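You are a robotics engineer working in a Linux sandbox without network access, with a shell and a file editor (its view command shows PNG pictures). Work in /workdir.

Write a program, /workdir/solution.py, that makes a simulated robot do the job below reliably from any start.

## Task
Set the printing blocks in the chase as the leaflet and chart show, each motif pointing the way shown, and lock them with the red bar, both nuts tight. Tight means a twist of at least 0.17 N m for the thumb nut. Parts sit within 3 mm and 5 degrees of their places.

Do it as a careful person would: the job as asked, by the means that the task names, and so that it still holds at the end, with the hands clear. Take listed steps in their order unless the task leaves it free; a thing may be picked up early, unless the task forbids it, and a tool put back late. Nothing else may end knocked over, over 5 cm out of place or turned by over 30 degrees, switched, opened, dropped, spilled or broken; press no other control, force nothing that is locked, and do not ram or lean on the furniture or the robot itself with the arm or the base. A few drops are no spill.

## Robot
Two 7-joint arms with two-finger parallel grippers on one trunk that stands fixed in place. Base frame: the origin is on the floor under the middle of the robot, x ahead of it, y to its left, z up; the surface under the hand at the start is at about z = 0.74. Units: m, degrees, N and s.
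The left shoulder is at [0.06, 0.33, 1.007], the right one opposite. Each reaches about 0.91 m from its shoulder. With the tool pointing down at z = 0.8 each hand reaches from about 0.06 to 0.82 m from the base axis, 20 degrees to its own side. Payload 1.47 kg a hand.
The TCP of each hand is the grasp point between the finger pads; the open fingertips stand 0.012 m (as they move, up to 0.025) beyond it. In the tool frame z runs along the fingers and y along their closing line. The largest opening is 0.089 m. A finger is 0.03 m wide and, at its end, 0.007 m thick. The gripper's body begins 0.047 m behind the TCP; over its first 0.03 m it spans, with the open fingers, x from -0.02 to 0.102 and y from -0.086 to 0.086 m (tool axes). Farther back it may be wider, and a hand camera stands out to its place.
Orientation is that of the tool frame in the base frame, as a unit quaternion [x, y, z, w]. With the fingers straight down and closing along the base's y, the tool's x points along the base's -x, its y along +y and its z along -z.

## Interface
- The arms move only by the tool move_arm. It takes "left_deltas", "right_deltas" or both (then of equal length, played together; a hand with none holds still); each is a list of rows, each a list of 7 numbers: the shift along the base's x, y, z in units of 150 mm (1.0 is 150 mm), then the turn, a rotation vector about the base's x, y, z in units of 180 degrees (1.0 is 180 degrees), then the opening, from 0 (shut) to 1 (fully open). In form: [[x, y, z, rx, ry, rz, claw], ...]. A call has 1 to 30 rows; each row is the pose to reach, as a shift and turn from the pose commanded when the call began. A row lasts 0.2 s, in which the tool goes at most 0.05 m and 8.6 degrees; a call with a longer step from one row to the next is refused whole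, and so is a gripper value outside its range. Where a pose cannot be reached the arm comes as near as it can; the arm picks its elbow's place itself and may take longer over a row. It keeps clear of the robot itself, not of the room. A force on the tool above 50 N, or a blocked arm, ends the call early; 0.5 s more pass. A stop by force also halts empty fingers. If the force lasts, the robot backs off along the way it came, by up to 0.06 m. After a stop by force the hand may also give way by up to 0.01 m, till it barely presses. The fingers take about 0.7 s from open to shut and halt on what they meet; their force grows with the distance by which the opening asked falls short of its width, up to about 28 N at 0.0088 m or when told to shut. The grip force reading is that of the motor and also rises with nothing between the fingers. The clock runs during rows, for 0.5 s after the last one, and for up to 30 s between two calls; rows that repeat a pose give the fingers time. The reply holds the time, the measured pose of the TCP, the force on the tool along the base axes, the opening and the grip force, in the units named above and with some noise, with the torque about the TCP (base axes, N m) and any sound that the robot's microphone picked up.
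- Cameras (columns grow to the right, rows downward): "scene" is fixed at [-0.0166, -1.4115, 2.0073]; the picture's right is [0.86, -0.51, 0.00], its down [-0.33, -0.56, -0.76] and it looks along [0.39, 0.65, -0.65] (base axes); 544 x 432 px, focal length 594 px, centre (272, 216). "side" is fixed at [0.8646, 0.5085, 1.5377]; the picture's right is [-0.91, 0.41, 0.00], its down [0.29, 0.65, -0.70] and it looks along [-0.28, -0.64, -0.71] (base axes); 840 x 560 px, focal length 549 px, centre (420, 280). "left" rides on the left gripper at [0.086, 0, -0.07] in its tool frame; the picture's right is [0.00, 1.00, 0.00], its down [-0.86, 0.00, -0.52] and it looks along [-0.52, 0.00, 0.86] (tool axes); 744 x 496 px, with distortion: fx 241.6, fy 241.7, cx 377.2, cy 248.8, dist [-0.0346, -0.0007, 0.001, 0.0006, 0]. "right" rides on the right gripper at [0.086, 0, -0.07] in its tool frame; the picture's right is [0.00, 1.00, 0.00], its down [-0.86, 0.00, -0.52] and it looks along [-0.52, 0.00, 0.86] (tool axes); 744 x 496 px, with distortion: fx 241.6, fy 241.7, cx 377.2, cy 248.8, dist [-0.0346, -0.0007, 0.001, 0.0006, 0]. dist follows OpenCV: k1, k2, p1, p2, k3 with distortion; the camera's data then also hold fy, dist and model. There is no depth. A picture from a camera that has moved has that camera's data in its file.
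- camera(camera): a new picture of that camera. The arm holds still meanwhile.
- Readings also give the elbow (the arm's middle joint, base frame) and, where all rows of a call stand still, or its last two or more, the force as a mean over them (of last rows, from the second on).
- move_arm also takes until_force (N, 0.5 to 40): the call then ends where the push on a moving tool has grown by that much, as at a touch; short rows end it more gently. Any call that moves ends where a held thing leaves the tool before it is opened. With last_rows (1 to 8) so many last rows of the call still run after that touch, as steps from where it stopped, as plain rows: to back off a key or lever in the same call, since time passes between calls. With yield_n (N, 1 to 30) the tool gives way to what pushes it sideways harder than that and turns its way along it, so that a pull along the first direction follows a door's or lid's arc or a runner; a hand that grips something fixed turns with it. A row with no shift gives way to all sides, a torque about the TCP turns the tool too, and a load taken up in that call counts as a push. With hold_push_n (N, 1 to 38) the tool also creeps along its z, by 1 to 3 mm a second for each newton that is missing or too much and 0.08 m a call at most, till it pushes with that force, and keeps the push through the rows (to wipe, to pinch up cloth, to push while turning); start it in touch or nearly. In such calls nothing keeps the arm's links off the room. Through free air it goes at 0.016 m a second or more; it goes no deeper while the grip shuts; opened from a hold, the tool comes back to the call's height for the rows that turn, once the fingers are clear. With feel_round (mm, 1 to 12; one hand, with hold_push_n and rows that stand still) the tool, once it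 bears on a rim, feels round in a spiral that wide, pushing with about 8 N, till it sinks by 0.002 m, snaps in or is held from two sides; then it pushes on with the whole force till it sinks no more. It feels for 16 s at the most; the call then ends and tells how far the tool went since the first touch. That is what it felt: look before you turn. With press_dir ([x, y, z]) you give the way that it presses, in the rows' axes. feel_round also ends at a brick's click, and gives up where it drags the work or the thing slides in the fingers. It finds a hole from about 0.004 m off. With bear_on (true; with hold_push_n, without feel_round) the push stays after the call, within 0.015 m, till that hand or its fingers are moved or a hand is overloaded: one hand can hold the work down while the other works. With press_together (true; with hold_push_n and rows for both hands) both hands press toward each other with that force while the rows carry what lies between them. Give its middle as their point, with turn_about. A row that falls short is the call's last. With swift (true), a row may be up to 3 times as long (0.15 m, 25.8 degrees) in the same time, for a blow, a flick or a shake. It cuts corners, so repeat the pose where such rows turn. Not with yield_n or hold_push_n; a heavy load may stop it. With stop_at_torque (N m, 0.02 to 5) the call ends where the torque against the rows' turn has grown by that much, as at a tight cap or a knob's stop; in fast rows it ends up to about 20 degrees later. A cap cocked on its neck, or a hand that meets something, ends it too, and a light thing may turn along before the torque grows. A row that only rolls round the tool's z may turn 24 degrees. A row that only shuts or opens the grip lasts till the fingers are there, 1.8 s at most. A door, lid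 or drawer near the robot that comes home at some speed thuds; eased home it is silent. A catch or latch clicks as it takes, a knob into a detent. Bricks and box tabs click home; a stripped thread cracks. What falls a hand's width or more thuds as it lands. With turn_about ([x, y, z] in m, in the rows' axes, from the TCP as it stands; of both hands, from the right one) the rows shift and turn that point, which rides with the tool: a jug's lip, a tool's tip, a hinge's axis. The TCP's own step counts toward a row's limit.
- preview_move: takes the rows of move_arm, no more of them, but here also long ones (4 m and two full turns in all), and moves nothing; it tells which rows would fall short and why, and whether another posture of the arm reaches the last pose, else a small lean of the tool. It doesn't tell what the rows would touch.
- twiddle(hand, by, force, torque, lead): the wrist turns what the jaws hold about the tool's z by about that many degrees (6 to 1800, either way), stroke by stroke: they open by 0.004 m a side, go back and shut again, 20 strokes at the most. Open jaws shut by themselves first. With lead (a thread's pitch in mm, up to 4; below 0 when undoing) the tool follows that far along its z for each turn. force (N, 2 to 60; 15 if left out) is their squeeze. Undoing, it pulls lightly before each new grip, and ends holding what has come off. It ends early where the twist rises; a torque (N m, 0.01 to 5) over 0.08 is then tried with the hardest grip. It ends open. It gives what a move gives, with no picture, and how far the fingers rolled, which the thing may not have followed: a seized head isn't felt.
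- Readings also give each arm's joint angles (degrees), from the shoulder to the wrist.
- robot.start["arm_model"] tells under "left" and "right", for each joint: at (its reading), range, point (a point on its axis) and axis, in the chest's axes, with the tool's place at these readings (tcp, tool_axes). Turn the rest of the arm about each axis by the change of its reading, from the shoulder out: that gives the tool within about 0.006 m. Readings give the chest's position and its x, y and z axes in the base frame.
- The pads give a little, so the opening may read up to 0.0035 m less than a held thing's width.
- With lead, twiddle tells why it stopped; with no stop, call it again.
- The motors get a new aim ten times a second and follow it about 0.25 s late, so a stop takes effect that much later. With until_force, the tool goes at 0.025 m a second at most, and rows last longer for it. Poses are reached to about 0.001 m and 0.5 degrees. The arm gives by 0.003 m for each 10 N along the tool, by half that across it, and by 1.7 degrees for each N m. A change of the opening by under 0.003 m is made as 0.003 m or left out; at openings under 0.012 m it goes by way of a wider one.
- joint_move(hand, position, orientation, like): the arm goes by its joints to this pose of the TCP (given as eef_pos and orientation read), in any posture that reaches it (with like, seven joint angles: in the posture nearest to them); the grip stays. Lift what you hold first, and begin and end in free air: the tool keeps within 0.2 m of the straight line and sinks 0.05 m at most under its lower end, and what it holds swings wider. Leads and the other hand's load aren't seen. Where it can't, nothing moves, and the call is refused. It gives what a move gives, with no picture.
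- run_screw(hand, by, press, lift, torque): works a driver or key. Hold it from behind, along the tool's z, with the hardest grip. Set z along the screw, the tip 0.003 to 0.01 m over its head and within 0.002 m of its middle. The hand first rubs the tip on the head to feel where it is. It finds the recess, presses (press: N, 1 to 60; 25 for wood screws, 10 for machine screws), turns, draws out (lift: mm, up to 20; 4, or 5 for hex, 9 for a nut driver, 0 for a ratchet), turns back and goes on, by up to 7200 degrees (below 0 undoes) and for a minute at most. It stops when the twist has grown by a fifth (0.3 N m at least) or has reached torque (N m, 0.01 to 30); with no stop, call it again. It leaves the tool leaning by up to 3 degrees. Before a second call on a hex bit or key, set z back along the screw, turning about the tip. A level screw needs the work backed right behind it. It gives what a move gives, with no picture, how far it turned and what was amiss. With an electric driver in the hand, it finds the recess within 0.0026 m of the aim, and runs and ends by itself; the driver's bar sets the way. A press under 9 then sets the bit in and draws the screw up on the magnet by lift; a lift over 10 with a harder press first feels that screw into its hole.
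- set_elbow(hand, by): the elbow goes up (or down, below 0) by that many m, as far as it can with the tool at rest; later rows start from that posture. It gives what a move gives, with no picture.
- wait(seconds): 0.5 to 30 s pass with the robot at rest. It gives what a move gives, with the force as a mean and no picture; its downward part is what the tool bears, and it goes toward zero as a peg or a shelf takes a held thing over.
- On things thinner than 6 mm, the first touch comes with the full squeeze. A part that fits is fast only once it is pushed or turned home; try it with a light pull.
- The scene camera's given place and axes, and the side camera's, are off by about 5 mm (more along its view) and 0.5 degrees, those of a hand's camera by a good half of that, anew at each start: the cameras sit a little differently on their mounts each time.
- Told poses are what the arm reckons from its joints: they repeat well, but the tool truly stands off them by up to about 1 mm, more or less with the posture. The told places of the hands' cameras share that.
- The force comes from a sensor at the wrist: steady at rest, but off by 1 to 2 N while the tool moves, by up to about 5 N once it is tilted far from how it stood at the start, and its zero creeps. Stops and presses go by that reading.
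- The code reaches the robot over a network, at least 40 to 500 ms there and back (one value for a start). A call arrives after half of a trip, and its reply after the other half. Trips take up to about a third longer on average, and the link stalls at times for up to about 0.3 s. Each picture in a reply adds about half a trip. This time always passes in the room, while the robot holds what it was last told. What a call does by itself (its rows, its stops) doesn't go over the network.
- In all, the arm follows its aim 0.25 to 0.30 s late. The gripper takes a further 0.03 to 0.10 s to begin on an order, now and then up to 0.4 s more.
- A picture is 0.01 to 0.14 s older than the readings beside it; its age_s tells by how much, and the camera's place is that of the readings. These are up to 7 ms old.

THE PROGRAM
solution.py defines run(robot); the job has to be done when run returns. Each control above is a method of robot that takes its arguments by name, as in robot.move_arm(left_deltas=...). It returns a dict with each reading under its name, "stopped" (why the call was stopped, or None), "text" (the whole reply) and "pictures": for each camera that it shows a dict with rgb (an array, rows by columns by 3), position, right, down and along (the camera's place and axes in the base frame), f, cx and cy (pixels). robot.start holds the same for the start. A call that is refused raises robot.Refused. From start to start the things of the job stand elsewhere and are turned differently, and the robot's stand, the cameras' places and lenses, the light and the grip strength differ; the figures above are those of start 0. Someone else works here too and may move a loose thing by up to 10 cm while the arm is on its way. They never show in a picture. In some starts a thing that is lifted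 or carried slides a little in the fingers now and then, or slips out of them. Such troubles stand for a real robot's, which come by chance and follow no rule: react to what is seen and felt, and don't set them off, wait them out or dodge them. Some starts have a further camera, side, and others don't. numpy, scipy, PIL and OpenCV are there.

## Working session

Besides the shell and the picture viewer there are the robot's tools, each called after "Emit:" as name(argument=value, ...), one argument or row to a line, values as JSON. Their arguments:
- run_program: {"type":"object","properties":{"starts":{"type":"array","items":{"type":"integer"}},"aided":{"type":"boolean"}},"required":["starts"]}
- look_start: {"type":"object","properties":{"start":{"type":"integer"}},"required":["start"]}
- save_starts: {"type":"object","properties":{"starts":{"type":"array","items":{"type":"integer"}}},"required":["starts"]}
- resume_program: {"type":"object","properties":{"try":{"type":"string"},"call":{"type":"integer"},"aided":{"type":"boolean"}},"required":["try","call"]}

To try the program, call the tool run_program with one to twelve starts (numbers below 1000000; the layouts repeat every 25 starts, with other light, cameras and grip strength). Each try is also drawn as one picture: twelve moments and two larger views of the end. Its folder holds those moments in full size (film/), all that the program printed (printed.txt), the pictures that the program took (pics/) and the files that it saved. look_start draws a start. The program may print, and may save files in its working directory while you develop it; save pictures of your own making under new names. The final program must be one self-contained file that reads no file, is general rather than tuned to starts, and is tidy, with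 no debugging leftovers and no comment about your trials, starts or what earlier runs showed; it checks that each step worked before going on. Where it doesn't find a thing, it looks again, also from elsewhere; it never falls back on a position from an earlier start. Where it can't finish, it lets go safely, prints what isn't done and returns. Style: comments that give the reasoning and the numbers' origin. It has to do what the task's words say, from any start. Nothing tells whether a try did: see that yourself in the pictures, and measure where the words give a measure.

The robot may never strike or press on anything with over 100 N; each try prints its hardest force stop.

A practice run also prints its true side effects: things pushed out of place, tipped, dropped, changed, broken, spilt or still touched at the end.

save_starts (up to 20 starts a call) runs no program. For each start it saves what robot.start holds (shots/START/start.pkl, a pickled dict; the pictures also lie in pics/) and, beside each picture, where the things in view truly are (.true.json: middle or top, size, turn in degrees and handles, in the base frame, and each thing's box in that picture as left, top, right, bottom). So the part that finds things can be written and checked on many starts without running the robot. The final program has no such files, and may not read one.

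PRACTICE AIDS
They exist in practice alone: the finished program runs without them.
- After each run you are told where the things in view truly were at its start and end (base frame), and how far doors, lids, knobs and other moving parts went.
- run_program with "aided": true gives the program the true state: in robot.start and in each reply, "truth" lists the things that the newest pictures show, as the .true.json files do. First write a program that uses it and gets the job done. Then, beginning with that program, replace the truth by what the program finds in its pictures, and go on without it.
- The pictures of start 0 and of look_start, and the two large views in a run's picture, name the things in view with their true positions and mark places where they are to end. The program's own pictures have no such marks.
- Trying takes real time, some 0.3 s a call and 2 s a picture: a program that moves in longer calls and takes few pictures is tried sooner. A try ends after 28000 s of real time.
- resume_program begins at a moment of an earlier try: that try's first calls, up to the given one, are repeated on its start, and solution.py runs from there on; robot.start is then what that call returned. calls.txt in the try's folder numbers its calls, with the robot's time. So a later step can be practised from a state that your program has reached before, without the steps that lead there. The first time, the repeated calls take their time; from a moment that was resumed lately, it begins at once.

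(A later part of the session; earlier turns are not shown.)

```bash
cd /workdir && cat src/3_hand.py
```

```text
# ---------------------------------------------------------------------------------------------
# Moving
# ---------------------------------------------------------------------------------------------
FULL_OPENING = 0.0888
CRUISE = TABLE + 0.09       # a held part then hangs 20 mm over the filled chase
SWING = TABLE + 0.13        # 0.05 m lower, the fingertips are still 20 mm over everything
HOVER = 45 * MM             # from here the camera has the part in the middle of its picture


class Mishap(Exception):
    """A step didn't come out as planned; the job goes on after a new look."""


def tool_pose(position, heading, lean=0.0):
    """The tool pointing down, its camera toward `heading` and its fingers leaning that way."""
    T = pose(*position)
    T[:3, :3] = Rotation.from_euler("ZYX", (heading, -lean, 180), degrees=True).as_matrix()
    return T


def path(start, end, step, yaw=None):
    """Poses from start to end, at most `step` and 8 degrees apart, turning round z by `yaw`."""
    yaw = wrap(yaw_of(end) - yaw_of(start)) if yaw is None else yaw
    rest = Rotation.from_matrix((pose(yaw=yaw) @ start)[:3, :3].T @ end[:3, :3]).as_rotvec()
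    shift = end[:3, 3] - start[:3, 3]
    turn = np.hypot(yaw, np.degrees(np.linalg.norm(rest)))
    count = int(max(np.linalg.norm(shift) / step, turn / 8) + 0.99)
    poses = []
    for t in np.arange(1, count + 1) / count:
        T = pose(yaw=t * yaw) @ start @ small_move((0, 0, 0, *(t * rest)))
        T[:3, 3] = start[:3, 3] + t * shift
        poses.append(T)
    return poses


class Hand:
    """One arm: its readings, its camera and its moves, given as poses of the tool."""

    def __init__(self, robot, name):
        self.robot, self.name = robot, name
        self.side = 1 if name == "left" else -1
        model = robot.start["arm_model"][name]
        self.shoulder = np.add(robot.start["chest position"], model["point"][0])
        self.mount, self.calibrated = np.eye(4), False
        self.table_colour = None
        self.parked = False
        self.read(robot.start)
        self.aim = self.T               # the commanded pose, from which rows are counted
        self.asked = self.opening

    def read(self, reply):
        self.T = pose(*reply[self.name + "_eef_pos"])
        self.T[:3, :3] = Rotation.from_quat(reply[self.name + "_orientation"]).as_matrix()
        self.opening = reply[self.name + "_opening"]
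        self.joints = reply[self.name + "_joint angles"]

    def command(self, control, **arguments):
        """Use a control that moves the tool by itself."""
        reply = control(hand=self.name, **arguments)
        self.read(reply)
        self.aim = self.T
        return reply

    def bearing(self, T):
        return np.degrees(np.arctan2(T[1, 3] - self.shoulder[1], T[0, 3] - self.shoulder[0]))

    def wrist_roll(self, T):
        """The last joint's angle, counted like a yaw: 0 with the camera away from the shoulder."""
        return wrap(yaw_of(T) - self.bearing(T))

    def strain(self, T):
        """0 for an easy pose, about 1 at a limit of the arm and infinite beyond it.

        By the arm model the wrist's centre lies 0.247 m behind the TCP and 0.076 m beside the
        tool's axis, and at most 0.649 m from the shoulder. The last joint turns 175 degrees
        each way, of which the elbow's swing can take 40.
        """
        wrist = T[:3, 3] - 0.247 * T[:3, 2] - self.shoulder
        along = wrist @ T[:3, 2]
        stretch = np.hypot(along, np.sqrt(wrist @ wrist - along ** 2) - 0.076)
        roll = abs(self.wrist_roll(T))
        if not 0.17 < stretch < 0.637 or roll > 135 or wrist[0] < 0.12:
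            return np.inf
        return (roll / 135) ** 4 + max(stretch - 0.61, 0.25 - stretch, 0) / 0.03

    def drawn_in(self, T, radius=0.6):
        """The pose, moved toward the shoulder till it is no farther off than `radius`."""
        out = (T[:3, 3] - self.shoulder) * (1, 1, 0)
        return shifted(T, out * min(radius / np.linalg.norm(out) - 1, 0))

    def play(self, poses, **options):
        """Go through the poses. Returns why the arm stopped early, or None."""
        for first in range(0, len(poses), 20):          # 20 rows turn by under 180 degrees
            start, part = self.aim, poses[first:first + 20]
            rows = np.array([[*(T[:3, 3] - start[:3, 3]) / 0.15,
                              *Rotation.from_matrix(T[:3, :3] @ start[:3, :3].T).as_rotvec() / np.pi,
                              min(self.asked / FULL_OPENING, 1.0)] for T in part])
            reply = self.robot.move_arm(**{self.name + "_deltas": rows.tolist()}, **options)
            self.read(reply)
            end = part[-1]
            error = self.T[:3, 3] - end[:3, 3]
            if reply["stopped"] or np.linalg.norm(error) > 6 * MM or turn_between(end, self.T) > 3:
                self.aim = self.T
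                return reply["stopped"] or "the arm fell short"
            # Joint friction leaves the tool about 0.5 mm off its aim at random. Going a little
            # by the reading takes out the error that a stop has put into the reckoned aim.
            turn = Rotation.from_matrix(end[:3, :3].T @ self.T[:3, :3]).as_rotvec()
            self.aim = shifted(end @ small_move((0, 0, 0, *(0.3 * turn))), 0.3 * error)
        return None

    def follow(self, poses):
        """Go through poses in free air, where any stop is a mishap."""
        stopped = self.play(poses + poses[-1:] or [self.aim])
        if stopped:
            raise Mishap(stopped)

    def move(self, target):
        self.follow(path(self.aim, target, 0.02))

    def feel(self, target, force, step=2.5 * MM):
        """Creep to the target or to a touch. The arm is 0.25 s late and gives 0.3 mm for each
        newton, so rows of 2.5 mm end about 10 N over the force asked for."""
        return self.play(path(self.aim, target, step), until_force=force)

    def route(self, target):
        """The poses that lead to the target at a safe height.

        Turns are made near the robot, away from the leaflet and the limit of reach, and the
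        way round that the last joint allows.
        """
        up, over = (raised(T, max(CRUISE - T[2, 3], 0)) for T in (self.aim, target))
        a, b = (up, over) if turn_between(up, over) < 15 else map(self.drawn_in, (up, over))
        yaw = wrap(yaw_of(b) - yaw_of(a))
        roll = self.side * self.joints[6] + yaw - (self.bearing(b) - self.bearing(self.aim))
        yaw -= 360 * round((roll - self.wrist_roll(b)) / 360)
        return (path(self.aim, up, 0.02) + path(up, a, 0.04) + path(a, b, 0.04, yaw)
                + path(b, over, 0.04) + path(over, target, 0.02))

    def travel(self, target):
        self.parked = False
        self.follow(self.route(target))

    def swing(self, target):
        """Bring the empty hand to the target, with the elbow on top.

        In rows the elbow creeps round the arm till the first joint is at its end, so a long way
        goes by the joints. As that may stray and sink by 0.05 m, it is done high and drawn in.
        """
        if apart(self.aim, target) > 0.12 or turn_between(self.aim, target) > 45 or abs(self.joints[2]) > 30:
            start, end = (self.drawn_in(raised(T, max(SWING - T[2, 3], 0)), 0.65) for T in (self.aim, target))
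            if not np.allclose(start, self.aim):
                self.play(self.route(start))
            like = [-self.side * self.bearing(end), 0, 0, 110, 0, 70, self.side * self.wrist_roll(end)]
            try:
                self.command(self.robot.joint_move, position=end[:3, 3].tolist(), like=list(map(float, like)),
                             orientation=Rotation.from_matrix(end[:3, :3]).as_quat().tolist())
            except self.robot.Refused:
                pass                    # rows will have to do
        self.travel(target)

    def park(self):
        if not self.parked:
            self.swing(tool_pose((0.3, 0.55 * self.side, TABLE + 0.26), 40 * self.side))
            self.parked = True

    def set_opening(self, opening):
        self.asked = opening
        self.play([self.aim])

    def look(self):
        picture = self.robot.camera(camera=self.name)["pictures"][self.name]
        view = View(picture, self.T, self.opening, self.mount, self.table_colour)
        self.table_colour = view.table_colour
        return view
```

```bash
cd /workdir && cat src/4_plan.py
```

```text
# ---------------------------------------------------------------------------------------------
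# Planning
# ---------------------------------------------------------------------------------------------
Place = namedtuple("Place", "name kind T")              # T in the chase's frame
Grip = namedtuple("Grip", "T width cost")               # T: the tool in the part's frame
Move = namedtuple("Move", "cost hand grip part drop")   # drop: where the part is to be let go

FINGER_GAP = 4 * MM         # between each open finger and the part


def leaflet():
    """The places, in the leaflet's order. Blocks are 40 mm long and spacers 20 mm."""
    lanes = {column: (2.5 - column) * PITCH for column in (1, 2, 3, 4)}
    places = [Place(f"the spacer of column {column}", "spacer", pose(-10 * MM, lanes[column], PLATE))
              for column in (2, 4)]
    for column, y in lanes.items():
        first, motifs = (20 * MM, ODD_COLUMN) if column % 2 else (40 * MM, EVEN_COLUMN)
        places += [Place(f"the {motif} of column {column}", motif, pose(-first - 40 * MM * row, y, PLATE, yaw))
                   for row, (motif, yaw) in enumerate(motifs)]
    places.append(Place("the bar", "bar", pose(STUD_X, 0, PLATE)))
    places += [Place(f"the {name} nut", "nut", pose(STUD_X, y, PLATE + BAR_THICK))
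               for name, y in (("left", STUD_Y), ("right", -STUD_Y))]
    return places


def make_grips(kind):
    """The ways to hold a part from above. Leaning about the closing line adds reach."""
    # Each style: turns, width, height of the fingertips (mm), largest lean, cost.
    if kind in MOTIFS:      # tips at 10.7 mm stay 2.7 mm over the rails; at 4 mm they hold better
        styles = [((0, 90, 180, 270), 40, 10.7, 16, 0.3), ((0, 90, 180, 270), 40, 4, 37, 0)]
    elif kind == "spacer":  # it stands too little over the rails to be held above them
        styles = [((90, 270), 20, 3, 37, 0), ((0, 180), 40, 3, 37, 0)]
    elif kind == "bar":     # by the ends or the sides of its handle
        styles = [((0, 180), 60, 11.5, 45, 0.5), ((90, 270), 12, 11.5, 16, 0)]
    else:
        styles = [(range(0, 360, 20), 25, 3, 37, 0)]
    grips = []
    for turns, width, height, most, cost in styles:
        for turn, lean in itertools.product(turns, (0, 4, 8, 12, 16, 20, 25, 29, 33, 37, 41, 45)):
            if lean <= most:
                # A leaning finger, 30 mm wide, holds with its lower corner: bring that to the part.
                tips = pose(min(0.35 * lean, 9) * MM, 0, (height + 15 * np.sin(np.radians(lean))) * MM)
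                T = pose(yaw=turn) @ tips @ tool_pose((0, 0, 0), 0, lean) @ pose(z=-tip_reach(width * MM))
                grips.append(Grip(T, width * MM, cost + lean / 10))
    return grips


GRIPS = {kind: make_grips(kind) for kind in KIT}


def finger_points(opening):
    """Points on the fingers in the tool's frame: 7.7 mm thick, and 13 mm from 18 mm up."""
    return np.array([(x, side * (opening / 2 / MM + out), tip_reach(opening) / MM - up)
                     for out, up in ((0, 0), (7.7, 0), (7.7, 9), (13, 18), (13, 30))
                     for side in (-1, 1) for x in range(-15, 16, 3)]) * MM


# Corners of the camera and of the finger links, in the tool's frame.
BODY_POINTS = np.array([(x, side * y, z) for side in (-1, 1) for x, y, z in
                        ((105, 25, -47), (115, 25, -80), (20, 86, -47), (-20, 86, -47))]) * MM


class Table:
    """What is known of the table, and the choice of the next move."""

    def __init__(self, hands, chase, boards):
        self.hands, self.chase, self.boards = hands, chase, boards
        self.loose, self.placed = [], []
        self.area = None            # the hull of where the kit lay at first: table for certain

    def others(self, part=None):
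        return [thing for thing in (self.chase, *self.placed, *self.loose) if thing is not part]

    def find_loose(self, views):
        """Find the parts that aren't placed yet. Returns whether all are there."""
        wanted = {kind: count - sum(part.kind == kind for part in self.placed) for kind, count in KIT.items()}
        self.loose, found = [], []
        for kind in filter(wanted.get, wanted):
            guesses = matches(views, Thing(kind, pose(0.55, -0.05, TABLE)), 0.72, least=0.5)
            found += self.confirm(views, guesses, KIT[kind] + 4)
        for part in best_apart(found):
            if wanted[part.kind]:
                wanted[part.kind] -= 1
                self.loose.append(part)
        return not any(wanted.values())

    def confirm(self, views, guesses, most, part=None):
        """Those of the first guesses on free table whose edges fit too.

        Pattern times edges scores 0.5 to 0.9 for a part, and under 0.35 for a chance likeness.
        """
        found = []
        free = (guess for guess in guesses if self.room(guess.T[None, :3, 3] + (0, 0, MM), part) > 5 * MM)
        for guess in itertools.islice(free, most):
            found.append(fit(views, guess, self.others(part)))
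            found[-1].score *= guess.score
        return [thing for thing in best_apart(found) if thing.score > 0.38]

    def find_again(self, part, view):
        """Measure a part anew. It may have been moved, by up to 0.1 m."""
        for radius, turn in ((8 * MM, 10), (0.12, 180)):
            for seen in self.confirm([view], matches([view], part, radius, turn), 4, part):
                part.T, part.score = seen.T, seen.score
                return
        raise Mishap(f"the {part.kind} isn't where it was")

    def room(self, points, part=None):
        """The least distance from the points to the boards or to any thing but `part`.

        The boards lean back by about 28 degrees, of which 22 are counted on.
        """
        middle = points.mean(0)
        room = min([thing.distance(points) for thing in self.others(part)
                    if thing.kind in ("chase", "bar") or np.hypot(*(thing.T - pose(*middle))[:2, 3]) < 0.16])
        foremost = points[:, 0] - 0.4 * (points[:, 2] - TABLE)
        near = self.boards[self.boards[:, 0] < foremost.max() + room + 5 * MM]
        beside = abs(points[:, 1, None] - near[:, 1]) < 15 * MM
        return min(room, (near[:, 0] - 5 * MM - foremost[:, None])[beside].min(initial=np.inf))

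    def pose_cost(self, hand, tool, opening, part=None):
        """The cost of bringing the fingers to a pose; infinite if they don't get there."""
        cost = hand.strain(tool)
        if cost < np.inf:
            room = self.room(transform(tool, np.vstack([finger_points(opening), BODY_POINTS])), part)
            cost += max(4 - room / MM, 0) if room > 1.2 * MM else np.inf
        return cost

    def grip_cost(self, hand, grip, T, part):
        return self.pose_cost(hand, T @ grip.T, grip.width + 2 * FINGER_GAP, part)

    def holds(self, part):
        """The ways to pick a part up where it lies."""
        ways = [Move(grip.cost + self.grip_cost(hand, grip, part.T, part) + 0.3 * hand.parked, hand, grip, part, None)
                for hand in self.hands for grip in GRIPS[part.kind]]
        return [way for way in ways if way.cost < np.inf]

    def deliveries(self, place):
        """The ways to hold a part so that it can be put in at its place.

        A block goes into its lane 6 mm short and slides home in the fingers. If there is to be
        a finger in front of it, or the arm is too short, it goes in farther back and is pushed.
        """
        goal = self.chase.T @ place.T
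        drops = {"bar": [(0, 0)], "nut": [(0, 0)]}.get(place.kind, [(6, 0), (17, 2), (45, 2.5)])
        turns = range(0, 360, max(SHAPES[place.kind].symmetry, 60))
        ways = []
        for hand, grip in itertools.product(self.hands, GRIPS[place.kind]):
            options = [(extra + self.grip_cost(hand, grip, drop, None), drop)
                       for back, extra in drops for turn in turns
                       for drop in [shifted(goal, -back * MM * self.chase.T[:3, 0]) @ pose(yaw=turn)]]
            cost, drop = min(options, key=lambda option: option[0])
            if cost < np.inf:
                ways.append(Move(cost, hand, grip, None, drop))
        return ways

    def free_spots(self, part, near):
        """Poses on the table with room for the part and for fingers, the nearest first."""
        grid = [pose(x, y, TABLE) for x in np.arange(0.3, 0.75, 0.025) for y in np.arange(-0.6, 0.6, 0.025)]
        outline = part.shape.edges[::3, 0]
        for spot in sorted(grid, key=lambda spot: sum(apart(spot, T) for T in near)):
            if self.area.find_simplex(spot[:2, 3]) >= 0 and self.room(spot[None, :3, 3], part) > 55 * MM:
                for yaw in range(0, min(part.shape.symmetry, 360), 30):
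                    points = transform(spot @ pose(yaw=yaw), outline)
                    if self.room(points, part) > 25 * MM and (self.area.find_simplex(points[:, :2]) >= 0).all():
                        yield spot @ pose(yaw=yaw)

    def by_way_of_table(self, part, deliveries):
        """The best move of a part to a spot from where it can go to its place, or None."""
        holds, best = self.holds(part), None
        turns = [pose(yaw=turn) for turn in range(0, 360, max(part.shape.symmetry, 60))]
        spots = self.free_spots(part, (part.T, self.chase.T @ pose(STUD_X))) if holds else ()
        for count, spot in enumerate(spots):
            if best and best.cost < 2 + count / 50:     # grow less choosy as the spots get farther
                break
            then = min(way.cost + way.grip.cost + way.hand.strain(spot @ turn @ way.grip.T)
                       for way in deliveries for turn in turns[:4])
            for way, turn in itertools.product(holds if then < np.inf else (), turns):
                cost = then + way.cost + way.hand.strain(spot @ turn @ way.grip.T)
                if cost < (best.cost if best else np.inf):
                    best = way._replace(cost=cost, drop=spot @ turn)
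        return best

    def next_move(self, place):
        """The next move toward filling the place, and whether it ends at the place."""
        parts = [part for part in self.loose if part.kind == place.kind]
        deliveries = self.deliveries(place)
        # The columns are set from left to right, so the parts on the left are used up first.
        direct = [way._replace(cost=way.cost + hold.cost - 2 * part.T[1, 3], part=part)
                  for part in parts for hold in self.holds(part)
                  for way in deliveries if way.hand is hold.hand and way.grip is hold.grip]
        if direct:
            return min(direct, key=lambda move: move.cost), True
        if deliveries:
            # A part that is hemmed in is freed by moving a neighbour away.
            neighbours = [thing for thing in self.loose if thing not in parts
                          and any(apart(thing.T, part.T) < 0.08 for part in parts)]
            for group, then in ((parts, deliveries), (neighbours, None)):
                moves = [self.by_way_of_table(part, then or self.holds(part)) for part in group]
                if any(moves):
                    return min(filter(None, moves), key=lambda move: move.cost), False
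        raise Mishap(f"no way to bring a {place.kind} there")
```

```bash
cd /workdir && cat src/5_job.py; cat dev/log.py; cat dev/brief.sh
```

```text
# ---------------------------------------------------------------------------------------------
# The job
# ---------------------------------------------------------------------------------------------
SURVEYS = (((0.37, 0.42), (0.62, 0.4), (0.62, 0.1), (0.37, 0.1)),
           ((0.3, 0.58), (0.52, 0.56), (0.7, 0.26), (0.48, 0.25), (0.54, 0.0), (0.3, 0.22)))
TIGHT = 0.25                # N m; half as much again as asked, for the friction in the reading


class Job:
    def __init__(self, robot):
        self.robot = robot
        self.hands = [Hand(robot, name) for name in ("left", "right")]
        self.hand = self.hands[0]       # the one at work; the other is parked
        self.table = None

    def use(self, hand):
        for other in self.hands:
            if other is not hand:
                other.park()
        self.hand = hand

    # Finding things ---------------------------------------------------------------------------

    def overview(self, spots):
        """Pictures by both hands from 0.3 m up, the cameras looking nearly straight down."""
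        views = []
        for hand in sorted(self.hands, key=lambda hand: hand.parked):
            self.use(hand)
            hand.asked = FULL_OPENING
            own = []
            for x, y in spots:
                hand.swing(tool_pose((x, y * hand.side, TABLE + 0.2), 0, 25))
                own.append(hand.look())
            if not hand.calibrated:
                mount, score = calibrate(own)
                if score < 0.7:
                    raise Mishap(f"the {hand.name} camera could not be calibrated")
                hand.mount, hand.calibrated = mount, True
                for view in own:
                    view.set_mount(mount)
            views += own
        return views

    def begin(self):
        views = self.overview(SURVEYS[0])
        guess = matches(views, Thing("chase", pose(0.65, 0, TABLE)), 0.4, turn=30)[0]
        chase = fit(views, guess, (), leeway((5, 5, 0), (0, 0, 3)), (6, 4, 2.5, 1.5, 1.5))
        self.table = Table(self.hands, chase, find_boards(views, chase.T[0, 3] + 0.05))
        self.take_stock(views)
        corners = transform(chase.T, chase.shape.edges[:, 0])
        self.table.area = Delaunay([*corners[:, :2], *(part.T[:2, 3] for part in self.table.loose)])

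    def take_stock(self, views):
        """List the loose parts. If one is missing, look again from other places."""
        if not self.table.find_loose(views):
            self.table.find_loose(views + self.overview(SURVEYS[1]))

    def survey(self):
        self.take_stock(self.overview(SURVEYS[0]))

    def see_chase(self, view, held=()):
        """The chase as this picture has it, which takes out what the arm is off by here."""
        chase = fit([view], self.table.chase, [*self.table.placed, *held],
                    leeway((1, 1, 0.7), (0.1, 0.1, 0.2)), (6, 4, 2.5, 1.5, 1.5))
        return chase if chase.score > 0.3 else self.table.chase

    # Handling ---------------------------------------------------------------------------------

    def pick(self, part, grip):
        """Look at the part from close by and grip it. False if it isn't as it was planned for."""
        hand = self.hand
        hand.asked = grip.width + 2 * FINGER_GAP
        hand.swing(raised(part.T @ grip.T, HOVER))
        before = part.T
        self.table.find_again(part, hand.look())
        if apart(before, part.T) > 6 * MM or self.table.grip_cost(hand, grip, part.T, part) == np.inf:
            return False
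        tool = part.T @ grip.T
        hand.move(raised(tool, 26 * MM))
        if hand.feel(tool, 6, step=4 * MM):
            raise Mishap(f"the fingers met something beside the {part.kind}")
        hand.set_opening(0.0)
        self.check_grip(grip)
        return True

    def check_grip(self, grip):
        if abs(self.hand.opening - grip.width) > 3.5 * MM:
            raise Mishap("the part isn't in the fingers as it should be")

    def bring(self, part, grip, drop):
        """Carry the part over `drop`. Returns a picture from there and the grip as it now is."""
        hand = self.hand
        hand.travel(raised(drop @ grip.T, HOVER))
        self.check_grip(grip)
        view = hand.look()
        # Few edges show between the fingers, so the part is taken to be as it was gripped unless
        # they say otherwise. It can slide and turn only in the plane of the pads.
        guess = Thing(part.kind, hand.T @ inv(grip.T))
        closing = abs(grip.T[:3, 1])
        held = fit([view], guess, (), leeway((0.6, 0.6, 0.3), (0.3, 0.3, 0.3)), (5, 3, 1.5, 1.5))
        slid = fit([view], guess, (), leeway(3 - 2.5 * closing, 0.5 + 3 * closing), (14, 10, 6, 4, 2.5, 1.5, 1.5))
        if slid.score > held.score + 0.25:
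            held = slid
        return view, held, grip._replace(T=inv(held.T) @ hand.T)

    def lower(self, seat, offsets=((0, 0),)):
        """Lower the held part till the tool is at `seat`; where it meets a rim, try beside."""
        hand = self.hand
        for x, y in offsets:
            tool = shifted(seat, (x * MM, y * MM, 0))
            hand.move(raised(tool, min(hand.aim[2, 3] - tool[2, 3], 28 * MM)))
            hand.feel(raised(tool, -3 * MM), 8)
            if hand.T[2, 3] - seat[2, 3] < 2.5 * MM:
                return True
            hand.move(raised(hand.aim, 5 * MM))
        return False

    def let_go(self, grip):
        hand = self.hand
        hand.set_opening(grip.width + 2 * FINGER_GAP)
        hand.move(raised(hand.aim, HOVER))

    def set_down(self, part, grip, spot):
        _, _, grip = self.bring(part, grip, spot)
        if not self.lower(spot @ grip.T):
            raise Mishap("something lies where the part was to be set down")
        self.let_go(grip)
        part.T = spot

    def put_in(self, part, grip, drop, place):
        """Put the held part in at its place, by way of `drop`."""
        hand, table = self.hand, self.table
        view, held, grip = self.bring(part, grip, drop)
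        chase = self.see_chase(view, [held])
        drop = chase.T @ inv(table.chase.T) @ drop
        if place.kind == "nut":
            drop = raised(drop, NUT_TRAVEL)
        # The chamfers take up 1.2 mm, so steps of 1.8 mm miss nothing.
        offsets = [(0, y) for y in (0, 1.8, -1.8, 3.6, -3.6)]
        if place.kind in ("bar", "nut"):
            offsets = [(0, 0), (1.5, 0), (-1.5, 0), (0, 1.5), (0, -1.5), *itertools.product((1.8, -1.8), repeat=2)]
        if not self.lower(drop @ grip.T, offsets):
            raise Mishap(f"{place.name} doesn't go in")
        short = apart(drop, chase.T @ place.T)
        if 3 * MM < short < 10 * MM:
            hand.move(raised(hand.aim, 1.5 * MM))       # take the push off the floor
            hand.feel(shifted(hand.aim, (short + 2 * MM) * chase.T[:3, 0]), 8, step=1.5 * MM)
        self.check_grip(grip)
        part.T = table.chase.T @ inv(chase.T) @ drop
        if short > 3 * MM:
            part.T = shifted(part.T, (hand.T @ inv(grip.T) - drop)[:3, 3] @ chase.T[:3, 0] * chase.T[:3, 0])
        self.let_go(grip)

    def offset(self, part, place):
        """Look at a part that was put in. Returns its pose as seen from its place."""
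        view = self.hand.look()
        chase = self.see_chase(view, [part])
        correction = chase.T @ inv(self.table.chase.T)
        guess = Thing(part.kind, correction @ part.T)
        seen = fit([view], guess, [chase, *self.table.placed], leeway((2, 2, 0.2), (0, 0, 1)), (6, 4, 2.5, 1.5, 1.5))
        if seen.score < 0.35:
            raise Mishap(f"{place.name} isn't where it was let go")
        part.T = inv(correction) @ seen.T
        return inv(chase.T @ pose(*place.T[:3, 3])) @ seen.T

    def push_home(self, part, place):
        """Push a part up its lane with the shut fingers, 3 mm over the floor."""
        hand, table = self.hand, self.table
        behind = (10 if part.kind == "spacer" else 20) * MM + 15 * MM
        short = apart(part.T, table.chase.T @ place.T)
        ways = []
        for aside, lean in itertools.product((0, -6 * MM, 6 * MM), (0, 5, 10, 15, 20)):
            height = (3 + 15 * np.sin(np.radians(lean))) * MM
            end = (table.chase.T @ pose(*place.T[:3, 3]) @ tool_pose((2 * MM - behind, aside, height), 0, lean)
                   @ pose(z=-tip_reach(0)))
            start = shifted(end, -(short + 7 * MM) * table.chase.T[:3, 0])
            ways.append((hand.strain(end) + table.pose_cost(hand, start, 0, part) + lean / 10 + abs(aside) / MM, start, end))
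        cost, start, end = min(ways, key=lambda way: way[0])
        if cost == np.inf:
            raise Mishap(f"no room to push {place.name}")
        hand.asked = 0.0
        hand.swing(raised(start, HOVER))
        hand.move(raised(start, 26 * MM))
        if hand.feel(start, 6, step=4 * MM):
            raise Mishap(f"the fingers met something behind {place.name}")
        hand.feel(end, 8)
        hand.move(shifted(hand.aim, -5 * MM * table.chase.T[:3, 0]))
        part.T = table.chase.T @ pose(*place.T[:3, 3], yaw_of(inv(table.chase.T) @ part.T))
        hand.move(raised(hand.aim, HOVER + 10 * MM))

    def tighten(self, nut, place):
        """Run the nut down its stud (1 mm a turn) till the twist reaches TIGHT."""
        hand = self.hand
        stud = self.see_chase(hand.look(), [nut]).T @ place.T
        # The fingertips stay 4.5 mm over the nut's foot, so that they never rub on the bar.
        height = NUT_TRAVEL + 4.5 * MM + tip_reach(25 * MM)
        tool = tool_pose(raised(stud, height)[:3, 3], hand.bearing(stud))
        hand.swing(raised(tool, 20 * MM))
        if hand.feel(tool, 6):
            raise Mishap(f"the fingers met something beside {place.name}")
        for _ in range(5):
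            reply = hand.command(self.robot.twiddle, by=1800, lead=1.0, torque=TIGHT)
            if "twist" in (reply["stopped"] or ""):
                break
        hand.asked = 25 * MM + 2 * FINGER_GAP + 4 * MM
        hand.move(raised(hand.aim, HOVER))
        nut.T = self.table.chase.T @ place.T

    def fill(self, place):
        """One try at a place. Returns whether it is filled; a try may only bring a part nearer."""
        move, direct = self.table.next_move(place)
        part = move.part
        self.use(move.hand)
        if not self.pick(part, move.grip):
            return False
        if not direct:
            self.set_down(part, move.grip, move.drop)
            return False
        self.put_in(part, move.grip, move.drop, place)
        if place.kind == "nut":
            self.tighten(part, place)
        for _ in range(3):
            x, y, z = self.offset(part, place)[:3, 3] / MM
            if abs(y) > 2.5 or abs(z) > 3:
                break
            if x > -2:
                self.table.loose.remove(part)
                self.table.placed.append(part)
                return True
            if place.kind not in ("bar", "nut"):
                self.push_home(part, place)
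        raise Mishap(f"{place.name} doesn't sit in its place")

    def recover(self):
        hand = self.hand
        hand.set_opening(max(hand.opening + 2 * FINGER_GAP, hand.asked))
        hand.play(path(hand.aim, raised(hand.aim, HOVER), 0.02))
        self.survey()

    def do(self):
        self.begin()
        for place in leaflet():
            for _ in range(6):
                try:
                    if self.fill(place):
                        break
                except Mishap as mishap:
                    print(f"{place.name}: {mishap}")
                    self.recover()
            else:
                print("not done:", place.name)
                break
        self.hand.park()


def run(robot):
    Job(robot).do()


# ======================= development logging (not part of the final program) ==================
import pickle as _pk, time as _time, traceback as _tb
_log = open('log.txt', 'w', buffering=1)
_n = dict(shot=0, call=0)
def L(*a): print(*a, file=_log)
def _p(T): return '(%.1f %.1f %.1f y%.1f t%.1f)' % (*(T[:3, 3] * 1000), yaw_of(T), tilt_of(T))
_look = Hand.look
def _logged_look(self):
    v = _look(self)
    pic = dict(right=v.told[:3,0], down=v.told[:3,1], along=v.told[:3,2], position=v.told[:3,3],
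               f=v.focal[0], fy=v.focal[1], cx=v.centre[0], cy=v.centre[1], dist=v.dist)
    with open('shots.pkl', 'ab') as f:
        _pk.dump(dict(h=self.name, pic=pic, call=_n['call'], tool=self.T, opening=self.opening, mount=self.mount.copy(), table=self.table_colour), f)
    v.number = _n['shot']; _n['shot'] += 1
    L('      [shot', v.number, self.name, 'call', _n['call'], ']')
    return v
Hand.look = _logged_look
class _Spy:
    def __init__(self, robot): self._r = robot; self.start = robot.start; self.Refused = robot.Refused
    def __getattr__(self, name):
        f = getattr(self._r, name)
        def g(**k):
            reply = f(**k); _n['call'] += 1
            if name != 'camera':
                h = k.get('hand') or ('left' if 'left_deltas' in k else 'right')
                extra = [l for l in reply['text'].split('\n') if l.strip() and not any(x in l for x in ('_eef','_ori','_ft_','_open','_grip','_joint','_elbow','chest','clock','joints allow','_mean'))]
                q = Rotation.from_quat(reply[h + '_orientation']).as_matrix()
                L('      .%d %.0fs %s %s' % (_n['call'], reply['clock'], name[:4], h[0]), np.round(np.array(reply[h + '_eef_pos']) * 1000, 1), 'h%.1f' % np.degrees(np.arctan2(q[1,0], q[0,0])),
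                  'o%.1f' % (reply[h + '_opening'] * 1000), 'F', reply[h + '_ft_force'], 'tz%.3f' % reply[h + '_ft_torque'][2], np.round(reply[h + '_joint angles']).astype(int), 'e%.2f' % reply[h + '_elbow'][2],
                  'uf' if 'until_force' in k else '', ' | '.join(extra)[:300])
            return reply
        return g
_fit = fit
def fit(views, thing, *a, **k):
    r = _fit(views, thing, *a, **k)
    if len(views) < 8 or thing.kind == 'chase':
        d = inv(thing.T) @ r.T
        L('      fit', thing.kind, [getattr(v, 'number', -1) for v in views], 'pre %.2f score %.2f' % (thing.score, r.score), _p(r.T), 'd', np.round(d[:3, 3] * 1000, 1), np.round(np.degrees(Rotation.from_matrix(d[:3, :3]).as_rotvec()), 1))
        with open('fits.pkl', 'ab') as f:
            _pk.dump(dict(shots=[getattr(v, 'number', -1) for v in views], kind=thing.kind, T0=thing.T, T=r.T, score=r.score), f)
    return r
def _trace(cls, name, show=None):
    f = getattr(cls, name)
    def g(self, *a, **k):
        t = _time.process_time()
        if cls is Job: L(' ', name, *[x.name if isinstance(x, (Place, Hand)) else x.kind + _p(x.T) if isinstance(x, Thing) else '' for x in a])
        try: r = f(self, *a, **k)
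        except Mishap as e:
            L('  !!', name, 'Mishap:', e); raise
        if show: L('   =', name, show(self, r, *a), '%.1fs' % (_time.process_time() - t))
        return r
    setattr(cls, name, g)
for _m in [m for m in vars(Job) if m[0] != '_' and m not in ('offset', 'find_chase', 'check_grip', 'use', 'see_chase', 'let_go', 'do')]: _trace(Job, _m)
_trace(Job, 'offset', lambda s, r, *a: _p(r))
_cal = calibrate
def calibrate(v):
    m, sc = _cal(v); L('   calibrate', np.round(m[:3, 3] * 1000, 1), '%.2f' % sc); return m, sc
_trace(Table, 'find_loose', lambda s, r, *a: str(r) + ' ' + ' '.join('%s(%.0f,%.0f,%.0f)%.2f' % (p.kind[:2], *p.T[:3, 3] * 1000, p.score) for p in s.loose))
_trace(Table, 'next_move', lambda s, r, *a: 'direct %s cost %.1f %s %s%s lean %.0f width %.0f drop %s' % (r[1], r[0].cost, r[0].hand.name, r[0].part.kind, _p(r[0].part.T), 180 - tilt_of(r[0].grip.T), r[0].grip.width * 1000, _p(r[0].drop)))
_print = print
def print(*a, **k):
    _print(*a, **k)
    if 'file' not in k: _print('PRINT', *a, file=_log)
_run = run
def run(robot):
    try: _run(_Spy(robot))
    except BaseException:
        L(_tb.format_exc()); raise
#!/bin/sh
# brief.sh run [from-pattern] : log without calls
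grep -v "^      \.\|\[shot" /workdir/runs/$1/log.txt | cut -c1-${2:-170}
```

View /workdir/start0/pics/000_side.png

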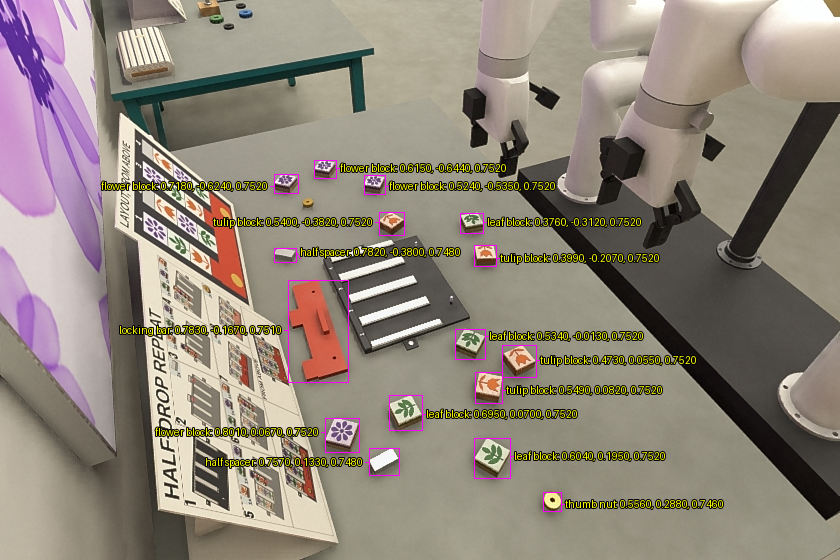

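```bash
cd /workdir && ls runs dev && ls runs/010_start28 && cat dev/common.py dev/exphead.py && cat dev/t14.py && dev/brief.sh 010_start28 | head -80
```

```text
dev:
brief.sh
cam.py
common.py
exphead.py
geo.pkl
geo.py
geo2.py
geo3.pkl
geo3.py
layouts.pkl
log.py
motif.py
t1.py
t10.py
t11.py
t12.py
t13.py
t14.py
t15.py
t16.py
t2.py
t3.py
t4.py
t5.py
t6.py
t7.py
t8.py
t9.py

runs:
003_start0
004_start0
005_start0
006_start0
007_start15
007_start16
007_start18
007_start6
008_start0
009_start0
009_start28
010_start25
010_start26
010_start27
010_start28
011_start28
012_start28
013_start28
014_start28
calls.txt
film
film.png
fits.pkl
log.txt
pics
printed.txt
shots.pkl
solution.py
import pickle, glob, json, os, sys, numpy as np, cv2
def load_src(*names):
    g={}
    for f in sorted(glob.glob('/workdir/src/*.py')):
        if not names or os.path.basename(f)[0] in names:
            exec(compile(open(f).read(), f, 'exec'), g)
    return g
def shots(path):
    out=[]
    with open(os.path.join('/workdir/runs',path,'shots.pkl'),'rb') as f:
        while True:
            try: out.append(pickle.load(f))
            except EOFError: return out
def truth(s):
    th={}
    for f in glob.glob(f'/workdir/shots/{s%25}/pics/*.true.json'):
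        for t in json.load(open(f))['things']: th[(t['name'],tuple(t['centre']))]=t
    return list(th.values())
def sheet(imgs, cols, name):
    h=max(i.shape[0] for i in imgs); w=max(i.shape[1] for i in imgs)
    rows=(len(imgs)+cols-1)//cols
    out=np.zeros((rows*h,cols*w,3),np.uint8)
    for k,i in enumerate(imgs):
        if i.ndim==2: i=np.dstack([i]*3)
        out[k//cols*h:k//cols*h+i.shape[0], k%cols*w:k%cols*w+i.shape[1]]=np.clip(i,0,255)
    cv2.imwrite(name,out[...,::-1])
def pickles(path,name):
    out=[]
    with open(os.path.join('/workdir/runs',path,name),'rb') as f:
        while True:
            try: out.append(pickle.load(f))
            except EOFError: return out
def load_views(G,path):
    out=[]
    files=sorted((f for f in glob.glob(f'/workdir/runs/{path}/pics/*.png') if '/000_' not in f),key=lambda f:int(os.path.basename(f).split('_')[0]))
    for x in shots(path):
        if 'rgb' not in x['pic']:
            f=files[len(out)]; assert x['h'] in f
            x['pic']['rgb']=cv2.imread(f)[...,::-1]
        v=G['View'](x['pic'],x['tool'],x['opening'],x['mount'],x['table']); v.h=x['h']; v.mount=x['mount']; v.number=len(out)
        out.append(v)
    return out
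def overlay(G,v,things,zoom=3,pad=25,others=(),box=None):
    im=cv2.resize(v.rgb.astype(np.uint8),None,fx=zoom,fy=zoom,interpolation=cv2.INTER_CUBIC)
    alluv=[]
    for t in things:
        p,uv,n,k=v.find_edges(t,others,2.5)
        m=v.project(G['transform'](t.T,p)) if len(p) else np.zeros((0,2))
        for a,b in zip(m,uv):
            cv2.circle(im,tuple(np.round((a+.5)*zoom-.5).astype(int).tolist()),1,(255,0,0),-1)
            cv2.circle(im,tuple(np.round((b+.5)*zoom-.5).astype(int).tolist()),1,(0,255,255),-1)
        alluv.append(v.project(G['transform'](t.T,t.shape.edges[:,0])))
    a=np.vstack(alluv); lo=np.maximum(a.min(0)-pad,0).astype(int)*zoom; hi=(a.max(0)+pad).astype(int)*zoom
    if box: lo=np.array(box[:2])*zoom; hi=np.array(box[2:])*zoom
    return im[lo[1]:hi[1],lo[0]:hi[0]]
import numpy as np, pickle
from scipy.spatial.transform import Rotation as Rot
np.set_printoptions(precision=2,suppress=True,linewidth=200)
DOWN=Rot.from_quat([0,1,0,0])
def ori(yaw,tilt=0): return Rot.from_euler('z',yaw,degrees=True)*Rot.from_euler('y',-tilt,degrees=True)*DOWN
class X:
    def __init__(s,robot):
        s.r=robot; s.st=dict(robot.start); s.shots=[]; s.cmd={}; s.o={}
        for h in('left','right'): s.sync(h); s.o[h]=s.st[h+'_opening']/.0888
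    def pose(s,h): return np.array(s.st[h+'_eef_pos']),Rot.from_quat(s.st[h+'_orientation'])
    def sync(s,h): s.cmd[h]=s.pose(h)
    def go(s,h,p=None,R=None,o=None,step=.04,hold=0,say='',**kw):
        p0,R0=s.cmd[h]; p=p0 if p is None else np.array(p); R=R0 if R is None else R
        if o is not None: s.o[h]=o
        d=p-p0; rv=(R*R0.inv()).as_rotvec()
        n=int(max(np.linalg.norm(d)/step,np.degrees(np.linalg.norm(rv))/8))+1
        rows=[list(d*k/n/0.15)+list(rv*k/n/np.pi)+[min(1,s.o[h])] for k in range(1,n+1)]; rows+=rows[-1:]*hold
        r=s.r.move_arm(**{h+'_deltas':rows},**kw); s.st.update(r); s.cmd[h]=(p,R)
        if say or r['stopped']: s.say(h,say,r)
        if r['stopped'] or 'reach' in r['text']: s.sync(h)
        return r
    def say(s,h,tag,r):
        q,Q=s.pose(h); p,R=s.cmd[h]
        print(tag,q*1000,'err',(q-p)*1000,np.degrees((Q*R.inv()).as_rotvec()),'o',r[h+'_opening'],r[h+'_grip_force'],'F',r[h+'_ft_force'],r[h+'_ft_torque'],(r['stopped'] or '')[:60],[l for l in r['text'].split('\n') if not any(k in l for k in('_eef','_ori','_ft_','_open','_grip','_joint','_elbow','chest','clock','joints allow','_mean','stopped in row'))])
    def pic(s,h,tag=''):
        r=s.r.camera(camera=h)
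        s.shots.append(dict(h=h,tag=tag,pic=r['pictures'][h],st={k:v for k,v in s.st.items() if k!='pictures'}))
        pickle.dump(s.shots,open('shots.pkl','wb'))
import sys,time,itertools; sys.path.insert(0,'dev')
from common import *
G=load_src('1','2'); globals().update({k:G[k] for k in 'pose Thing fit leeway inv MM shifted'.split()}); from scipy.spatial.transform import Rotation as R
ims=[]
for run in sys.argv[1:]:
    vs=load_views(G,run); F=pickles(run,'fits.pkl')
    for n,v in enumerate(vs):
        fs=[f for f in F if f['shots']==[n] and f['kind']!='chase']
        if len(fs)!=2 or fs[0]['T0'][2,3]<0.78: continue
        T=fs[0]['T0']; kind=fs[0]['kind']; v.clear[:]=1
        closing=abs((inv(T)@v.tool)[:3,1]); along=np.cross(v.tool[:3,1],(0,0,1))
        t=time.time(); res=[]
        for a,z in itertools.product((0,-4,4,-8,8),(0,-4,-8,-12,-16)):
            g=Thing(kind,shifted(T,(a*along+(0,0,z))*MM))
            r=fit([v],g,(),leeway(2-1.5*closing,0.5+2*closing),(4,2.5,1.5,1.5))
            d=(r.T-T)[:3,3]/MM; res.append((r.score,d@along,d[2],d@v.tool[:3,1],np.degrees(R.from_matrix(r.T[:3,:3]@T[:3,:3].T).as_rotvec()@v.tool[:3,1]),r,a,z))
        zero=res[0]; res.sort(key=lambda r:-r[0]); b=res[0]
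        sec=[r for r in res if np.hypot(r[1]-b[1],r[2]-b[2])>2.5][:1]
        print(run[-2:],n,kind[:4],'%.2f a%.1f z%.1f c%.1f p%.1f'%b[:5],'| zero %.2f a%.1f z%.1f c%.1f p%.1f'%zero[:5],'| 2nd','%.2f a%.1f z%.1f c%.1f p%.1f'%sec[0][:5] if sec else '','%.1fs'%(time.time()-t))
        if b[0]<0.9 or kind in('nut','spacer'): ims.append(overlay(G,v,[b[5]],zoom=2,box=(300,230,455,370)))
sheet(ims,6,'/tmp/a.png')
  begin
  overview 
   calibrate [1.8 1.1 0.4] 1.00
   calibrate [-2.7  0.4  0.1] 1.00
      fit chase [0, 1, 2, 3, 4, 5, 6, 7] pre 0.80 score 0.71 (699.5 -0.0 740.0 y-0.0 t0.0) d [ 1.5 -0.   0. ] [ 0.  0. -0.]
  take_stock 
   = find_loose True fl(554,-448,740)0.82 tu(784,-270,740)0.82 tu(785,-174,740)0.81 le(705,316,741)0.78 tu(708,170,740)0.76 le(471,-75,739)0.76 le(790,273,740)0.73 le(570
  fill the spacer of column 2
   = next_move direct True cost 2.1 left spacer(436.5 116.0 739.2 y66.4 t0.0) lean 0 width 20 drop (672.5 31.0 748.0 y-0.0 t0.0) 0.2s
  pick spacer(436.5 116.0 739.2 y66.4 t0.0) 
      fit spacer [8] pre 0.81 score 0.89 (437.1 115.4 739.0 y66.5 t0.0) d [-0.3  0.7 -0.2] [0.  0.  0.1]
  put_in spacer(437.1 115.4 739.0 y66.5 t0.0)   the spacer of column 2
  bring spacer(437.1 115.4 739.0 y66.5 t0.0)  
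      fit spacer [9] pre 1.00 score 1.00 (672.4 31.1 793.7 y0.2 t0.1) d [0.1 0.7 0.1] [-0.1  0.   0. ]
      fit spacer [9] pre 1.00 score 0.89 (672.3 33.1 791.8 y0.1 t2.9) d [-0.   2.6 -1.9] [ 2.7  0.  -0. ]
      fit chase [9] pre 0.71 score 0.88 (700.2 0.6 739.9 y0.0 t0.2) d [ 0.7  0.6 -0.1] [0.2 0.1 0. ]
  lower  
  offset spacer(672.9 31.0 748.0 y-0.0 t0.0) the spacer of column 2
      fit chase [10] pre 0.71 score 0.89 (700.1 0.6 740.1 y0.0 t0.2) d [0.6 0.6 0.1] [0.2 0.  0.1]
      fit spacer [10] pre 1.00 score 0.83 (673.6 30.9 748.2 y-0.1 t0.2) d [ 0.2 -0.7 -0. ] [-0.  -0.  -0.1]
   = offset (-16.5 -0.7 -0.0 y-0.1 t0.0) 0.0s
  push_home spacer(673.1 30.3 748.0 y-0.1 t0.0) the spacer of column 2
  offset spacer(689.5 31.0 748.0 y-0.1 t0.0) the spacer of column 2
      fit chase [11] pre 0.71 score 0.87 (699.3 -0.4 740.0 y0.0 t0.2) d [-0.2 -0.4  0. ] [-0.1  0.2  0.1]
      fit spacer [11] pre 1.00 score 0.76 (689.8 30.5 748.0 y-0.0 t0.2) d [ 0.5 -0.1  0. ] [-0. -0.  0.]
   = offset (0.5 -0.1 0.0 y-0.1 t0.0) 0.0s
  fill the spacer of column 4
   = next_move direct True cost 2.8 right spacer(682.3 -173.0 738.9 y34.3 t0.0) lean 0 width 20 drop (672.4 -93.0 748.0 y180.0 t0.0) 0.2s
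  pick spacer(682.3 -173.0 738.9 y34.3 t0.0) 
      fit spacer [12] pre 0.73 score 0.95 (681.0 -173.3 738.8 y34.1 t0.0) d [ 0.3  0.5 -0.2] [ 0.   0.  -0.1]
  put_in spacer(681.0 -173.3 738.8 y34.1 t0.0)   the spacer of column 4
  bring spacer(681.0 -173.3 738.8 y34.1 t0.0)  
      fit spacer [13] pre 1.00 score 0.91 (672.6 -93.5 792.9 y179.8 t0.1) d [0.  0.4 0. ] [-0.1  0.  -0. ]
      fit spacer [13] pre 1.00 score 0.88 (672.4 -95.5 790.7 y179.9 t2.0) d [ 0.2  2.4 -2.2] [2.  0.  0.1]
      fit chase [13] pre 0.71 score 0.89 (700.6 0.4 739.5 y0.1 t0.1) d [ 1.1  0.4 -0.5] [ 0.1 -0.   0.1]
  lower  
  offset spacer(672.8 -93.0 748.0 y180.0 t0.0) the spacer of column 4
      fit chase [14] pre 0.71 score 0.88 (700.5 0.3 739.4 y0.1 t0.1) d [ 1.   0.3 -0.6] [ 0.1 -0.   0.1]
      fit spacer [14] pre 1.00 score 0.81 (674.0 -92.1 747.3 y-179.5 t0.1) d [-0.1 -0.7  0. ] [-0.  -0.   0.4]
   = offset (-16.5 0.7 0.0 y-179.6 t0.0) 0.0s
  push_home spacer(672.9 -92.2 748.0 y-179.6 t0.0) the spacer of column 4
  offset spacer(689.4 -93.0 748.0 y-179.6 t0.0) the spacer of column 4
      fit chase [15] pre 0.71 score 0.87 (700.6 0.1 739.4 y0.1 t0.2) d [ 1.1  0.1 -0.6] [-0.  -0.2  0.1]
      fit spacer [15] pre 1.00 score 0.98 (690.9 -92.6 747.4 y-179.8 t0.2) d [-0.2 -0.3 -0. ] [-0.  -0.  -0.2]
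   = offset (0.2 0.3 -0.0 y-179.8 t0.0) 0.0s
  fill the flower of column 1
   = next_move direct True cost 0.1 left flower(609.5 232.2 739.4 y29.0 t0.0) lean 0 width 40 drop (673.6 93.0 748.0 y-0.0 t0.0) 0.6s
  pick flower(609.5 232.2 739.4 y29.0 t0.0) 
      fit flower [16] pre 0.83 score 0.87 (610.0 231.8 739.7 y29.0 t0.0) d [ 0.3 -0.7  0.3] [0. 0. 0.]
  put_in flower(610.0 231.8 739.7 y29.0 t0.0)   the flower of column 1
  bring flower(610.0 231.8 739.7 y29.0 t0.0)  
      fit flower [17] pre 1.00 score 0.93 (674.3 92.8 793.2 y-0.3 t0.2) d [-0.   0.1 -0.2] [-0.  0. -0.]
      fit flower [17] pre 1.00 score 1.00 (672.4 92.7 791.5 y-0.3 t3.2) d [-1.9 -0.  -1.9] [-0.1  3.4 -0. ]
      fit chase [17] pre 0.71 score 0.88 (700.4 -0.1 740.5 y-0.0 t0.2) d [ 0.9 -0.1  0.5] [-0.1  0.2  0. ]
  lower  
  offset flower(678.4 93.0 748.0 y-0.0 t0.0) the flower of column 1
      fit chase [18] pre 0.71 score 0.82 (700.1 0.1 740.2 y0.1 t0.2) d [0.6 0.1 0.2] [-0.   0.2  0.1]
      fit flower [18] pre 1.00 score 0.87 (679.8 93.5 748.1 y-0.1 t0.2) d [ 0.9  0.4 -0.1] [-0.   0.  -0.1]
   = offset (-0.2 0.4 -0.1 y-0.1 t0.0) 0.0s
  fill the leaf of column 1
   = next_move direct True cost 0.1 left leaf(704.9 316.3 741.1 y110.7 t0.0) lean 0 width 40 drop (633.6 93.0 748.0 y-0.0 t0.0) 0.2s
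  pick leaf(704.9 316.3 741.1 y110.7 t0.0) 
      fit leaf [19] pre 0.95 score 0.97 (704.8 317.4 740.9 y111.2 t0.0) d [-0.4 -0.3 -0.3] [0.  0.  0.6]
  put_in leaf(704.8 317.4 740.9 y111.2 t0.0)   the leaf of column 1
  bring leaf(704.8 317.4 740.9 y111.2 t0.0)  
      fit leaf [20] pre 1.00 score 0.86 (633.6 93.5 792.5 y-0.3 t0.2) d [-0.2  0.1 -0.2] [0. 0. 0.]
      fit leaf [20] pre 1.00 score 0.98 (631.4 93.4 790.4 y-0.3 t3.5) d [-2.4 -0.  -2.3] [0.1 3.6 0.1]
      fit chase [20] pre 0.71 score 0.84 (699.4 0.1 740.0 y-0.0 t0.2) d [-0.1  0.1  0. ] [-0.1  0.2  0. ]
  lower  
  offset leaf(639.4 93.0 748.0 y-0.0 t0.0) the leaf of column 1
      fit chase [21] pre 0.71 score 0.85 (699.5 -0.1 740.2 y-0.0 t0.2) d [-0.  -0.1  0.2] [-0.1  0.2  0. ]
      fit leaf [21] pre 1.00 score 1.00 (639.2 92.0 748.2 y0.1 t0.2) d [-0.2 -0.9 -0. ] [-0.  -0.   0.1]
   = offset (-0.3 -0.9 -0.0 y0.1 t0.0) 0.0s
  fill the tulip of column 1
   = next_move direct True cost -0.0 left tulip(708.3 170.0 740.2 y8.2 t0.0) lean 0 width 40 drop (593.6 93.1 748.0 y-0.0 t0.0) 0.2s
  pick tulip(708.3 170.0 740.2 y8.2 t0.0) 
      fit tulip [22] pre 0.92 score 0.72 (709.4 170.1 740.4 y8.0 t0.0) d [ 1.1 -0.1  0.2] [ 0.   0.  -0.2]
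  put_in tulip(709.4 170.1 740.4 y8.0 t0.0)   the tulip of column 1
  bring tulip(709.4 170.1 740.4 y8.0 t0.0)  
      fit tulip [23] pre 1.00 score 0.52 (594.5 93.0 793.1 y0.0 t0.3) d [ 0.8  0.  -0.2] [0.  0.2 0. ]
```

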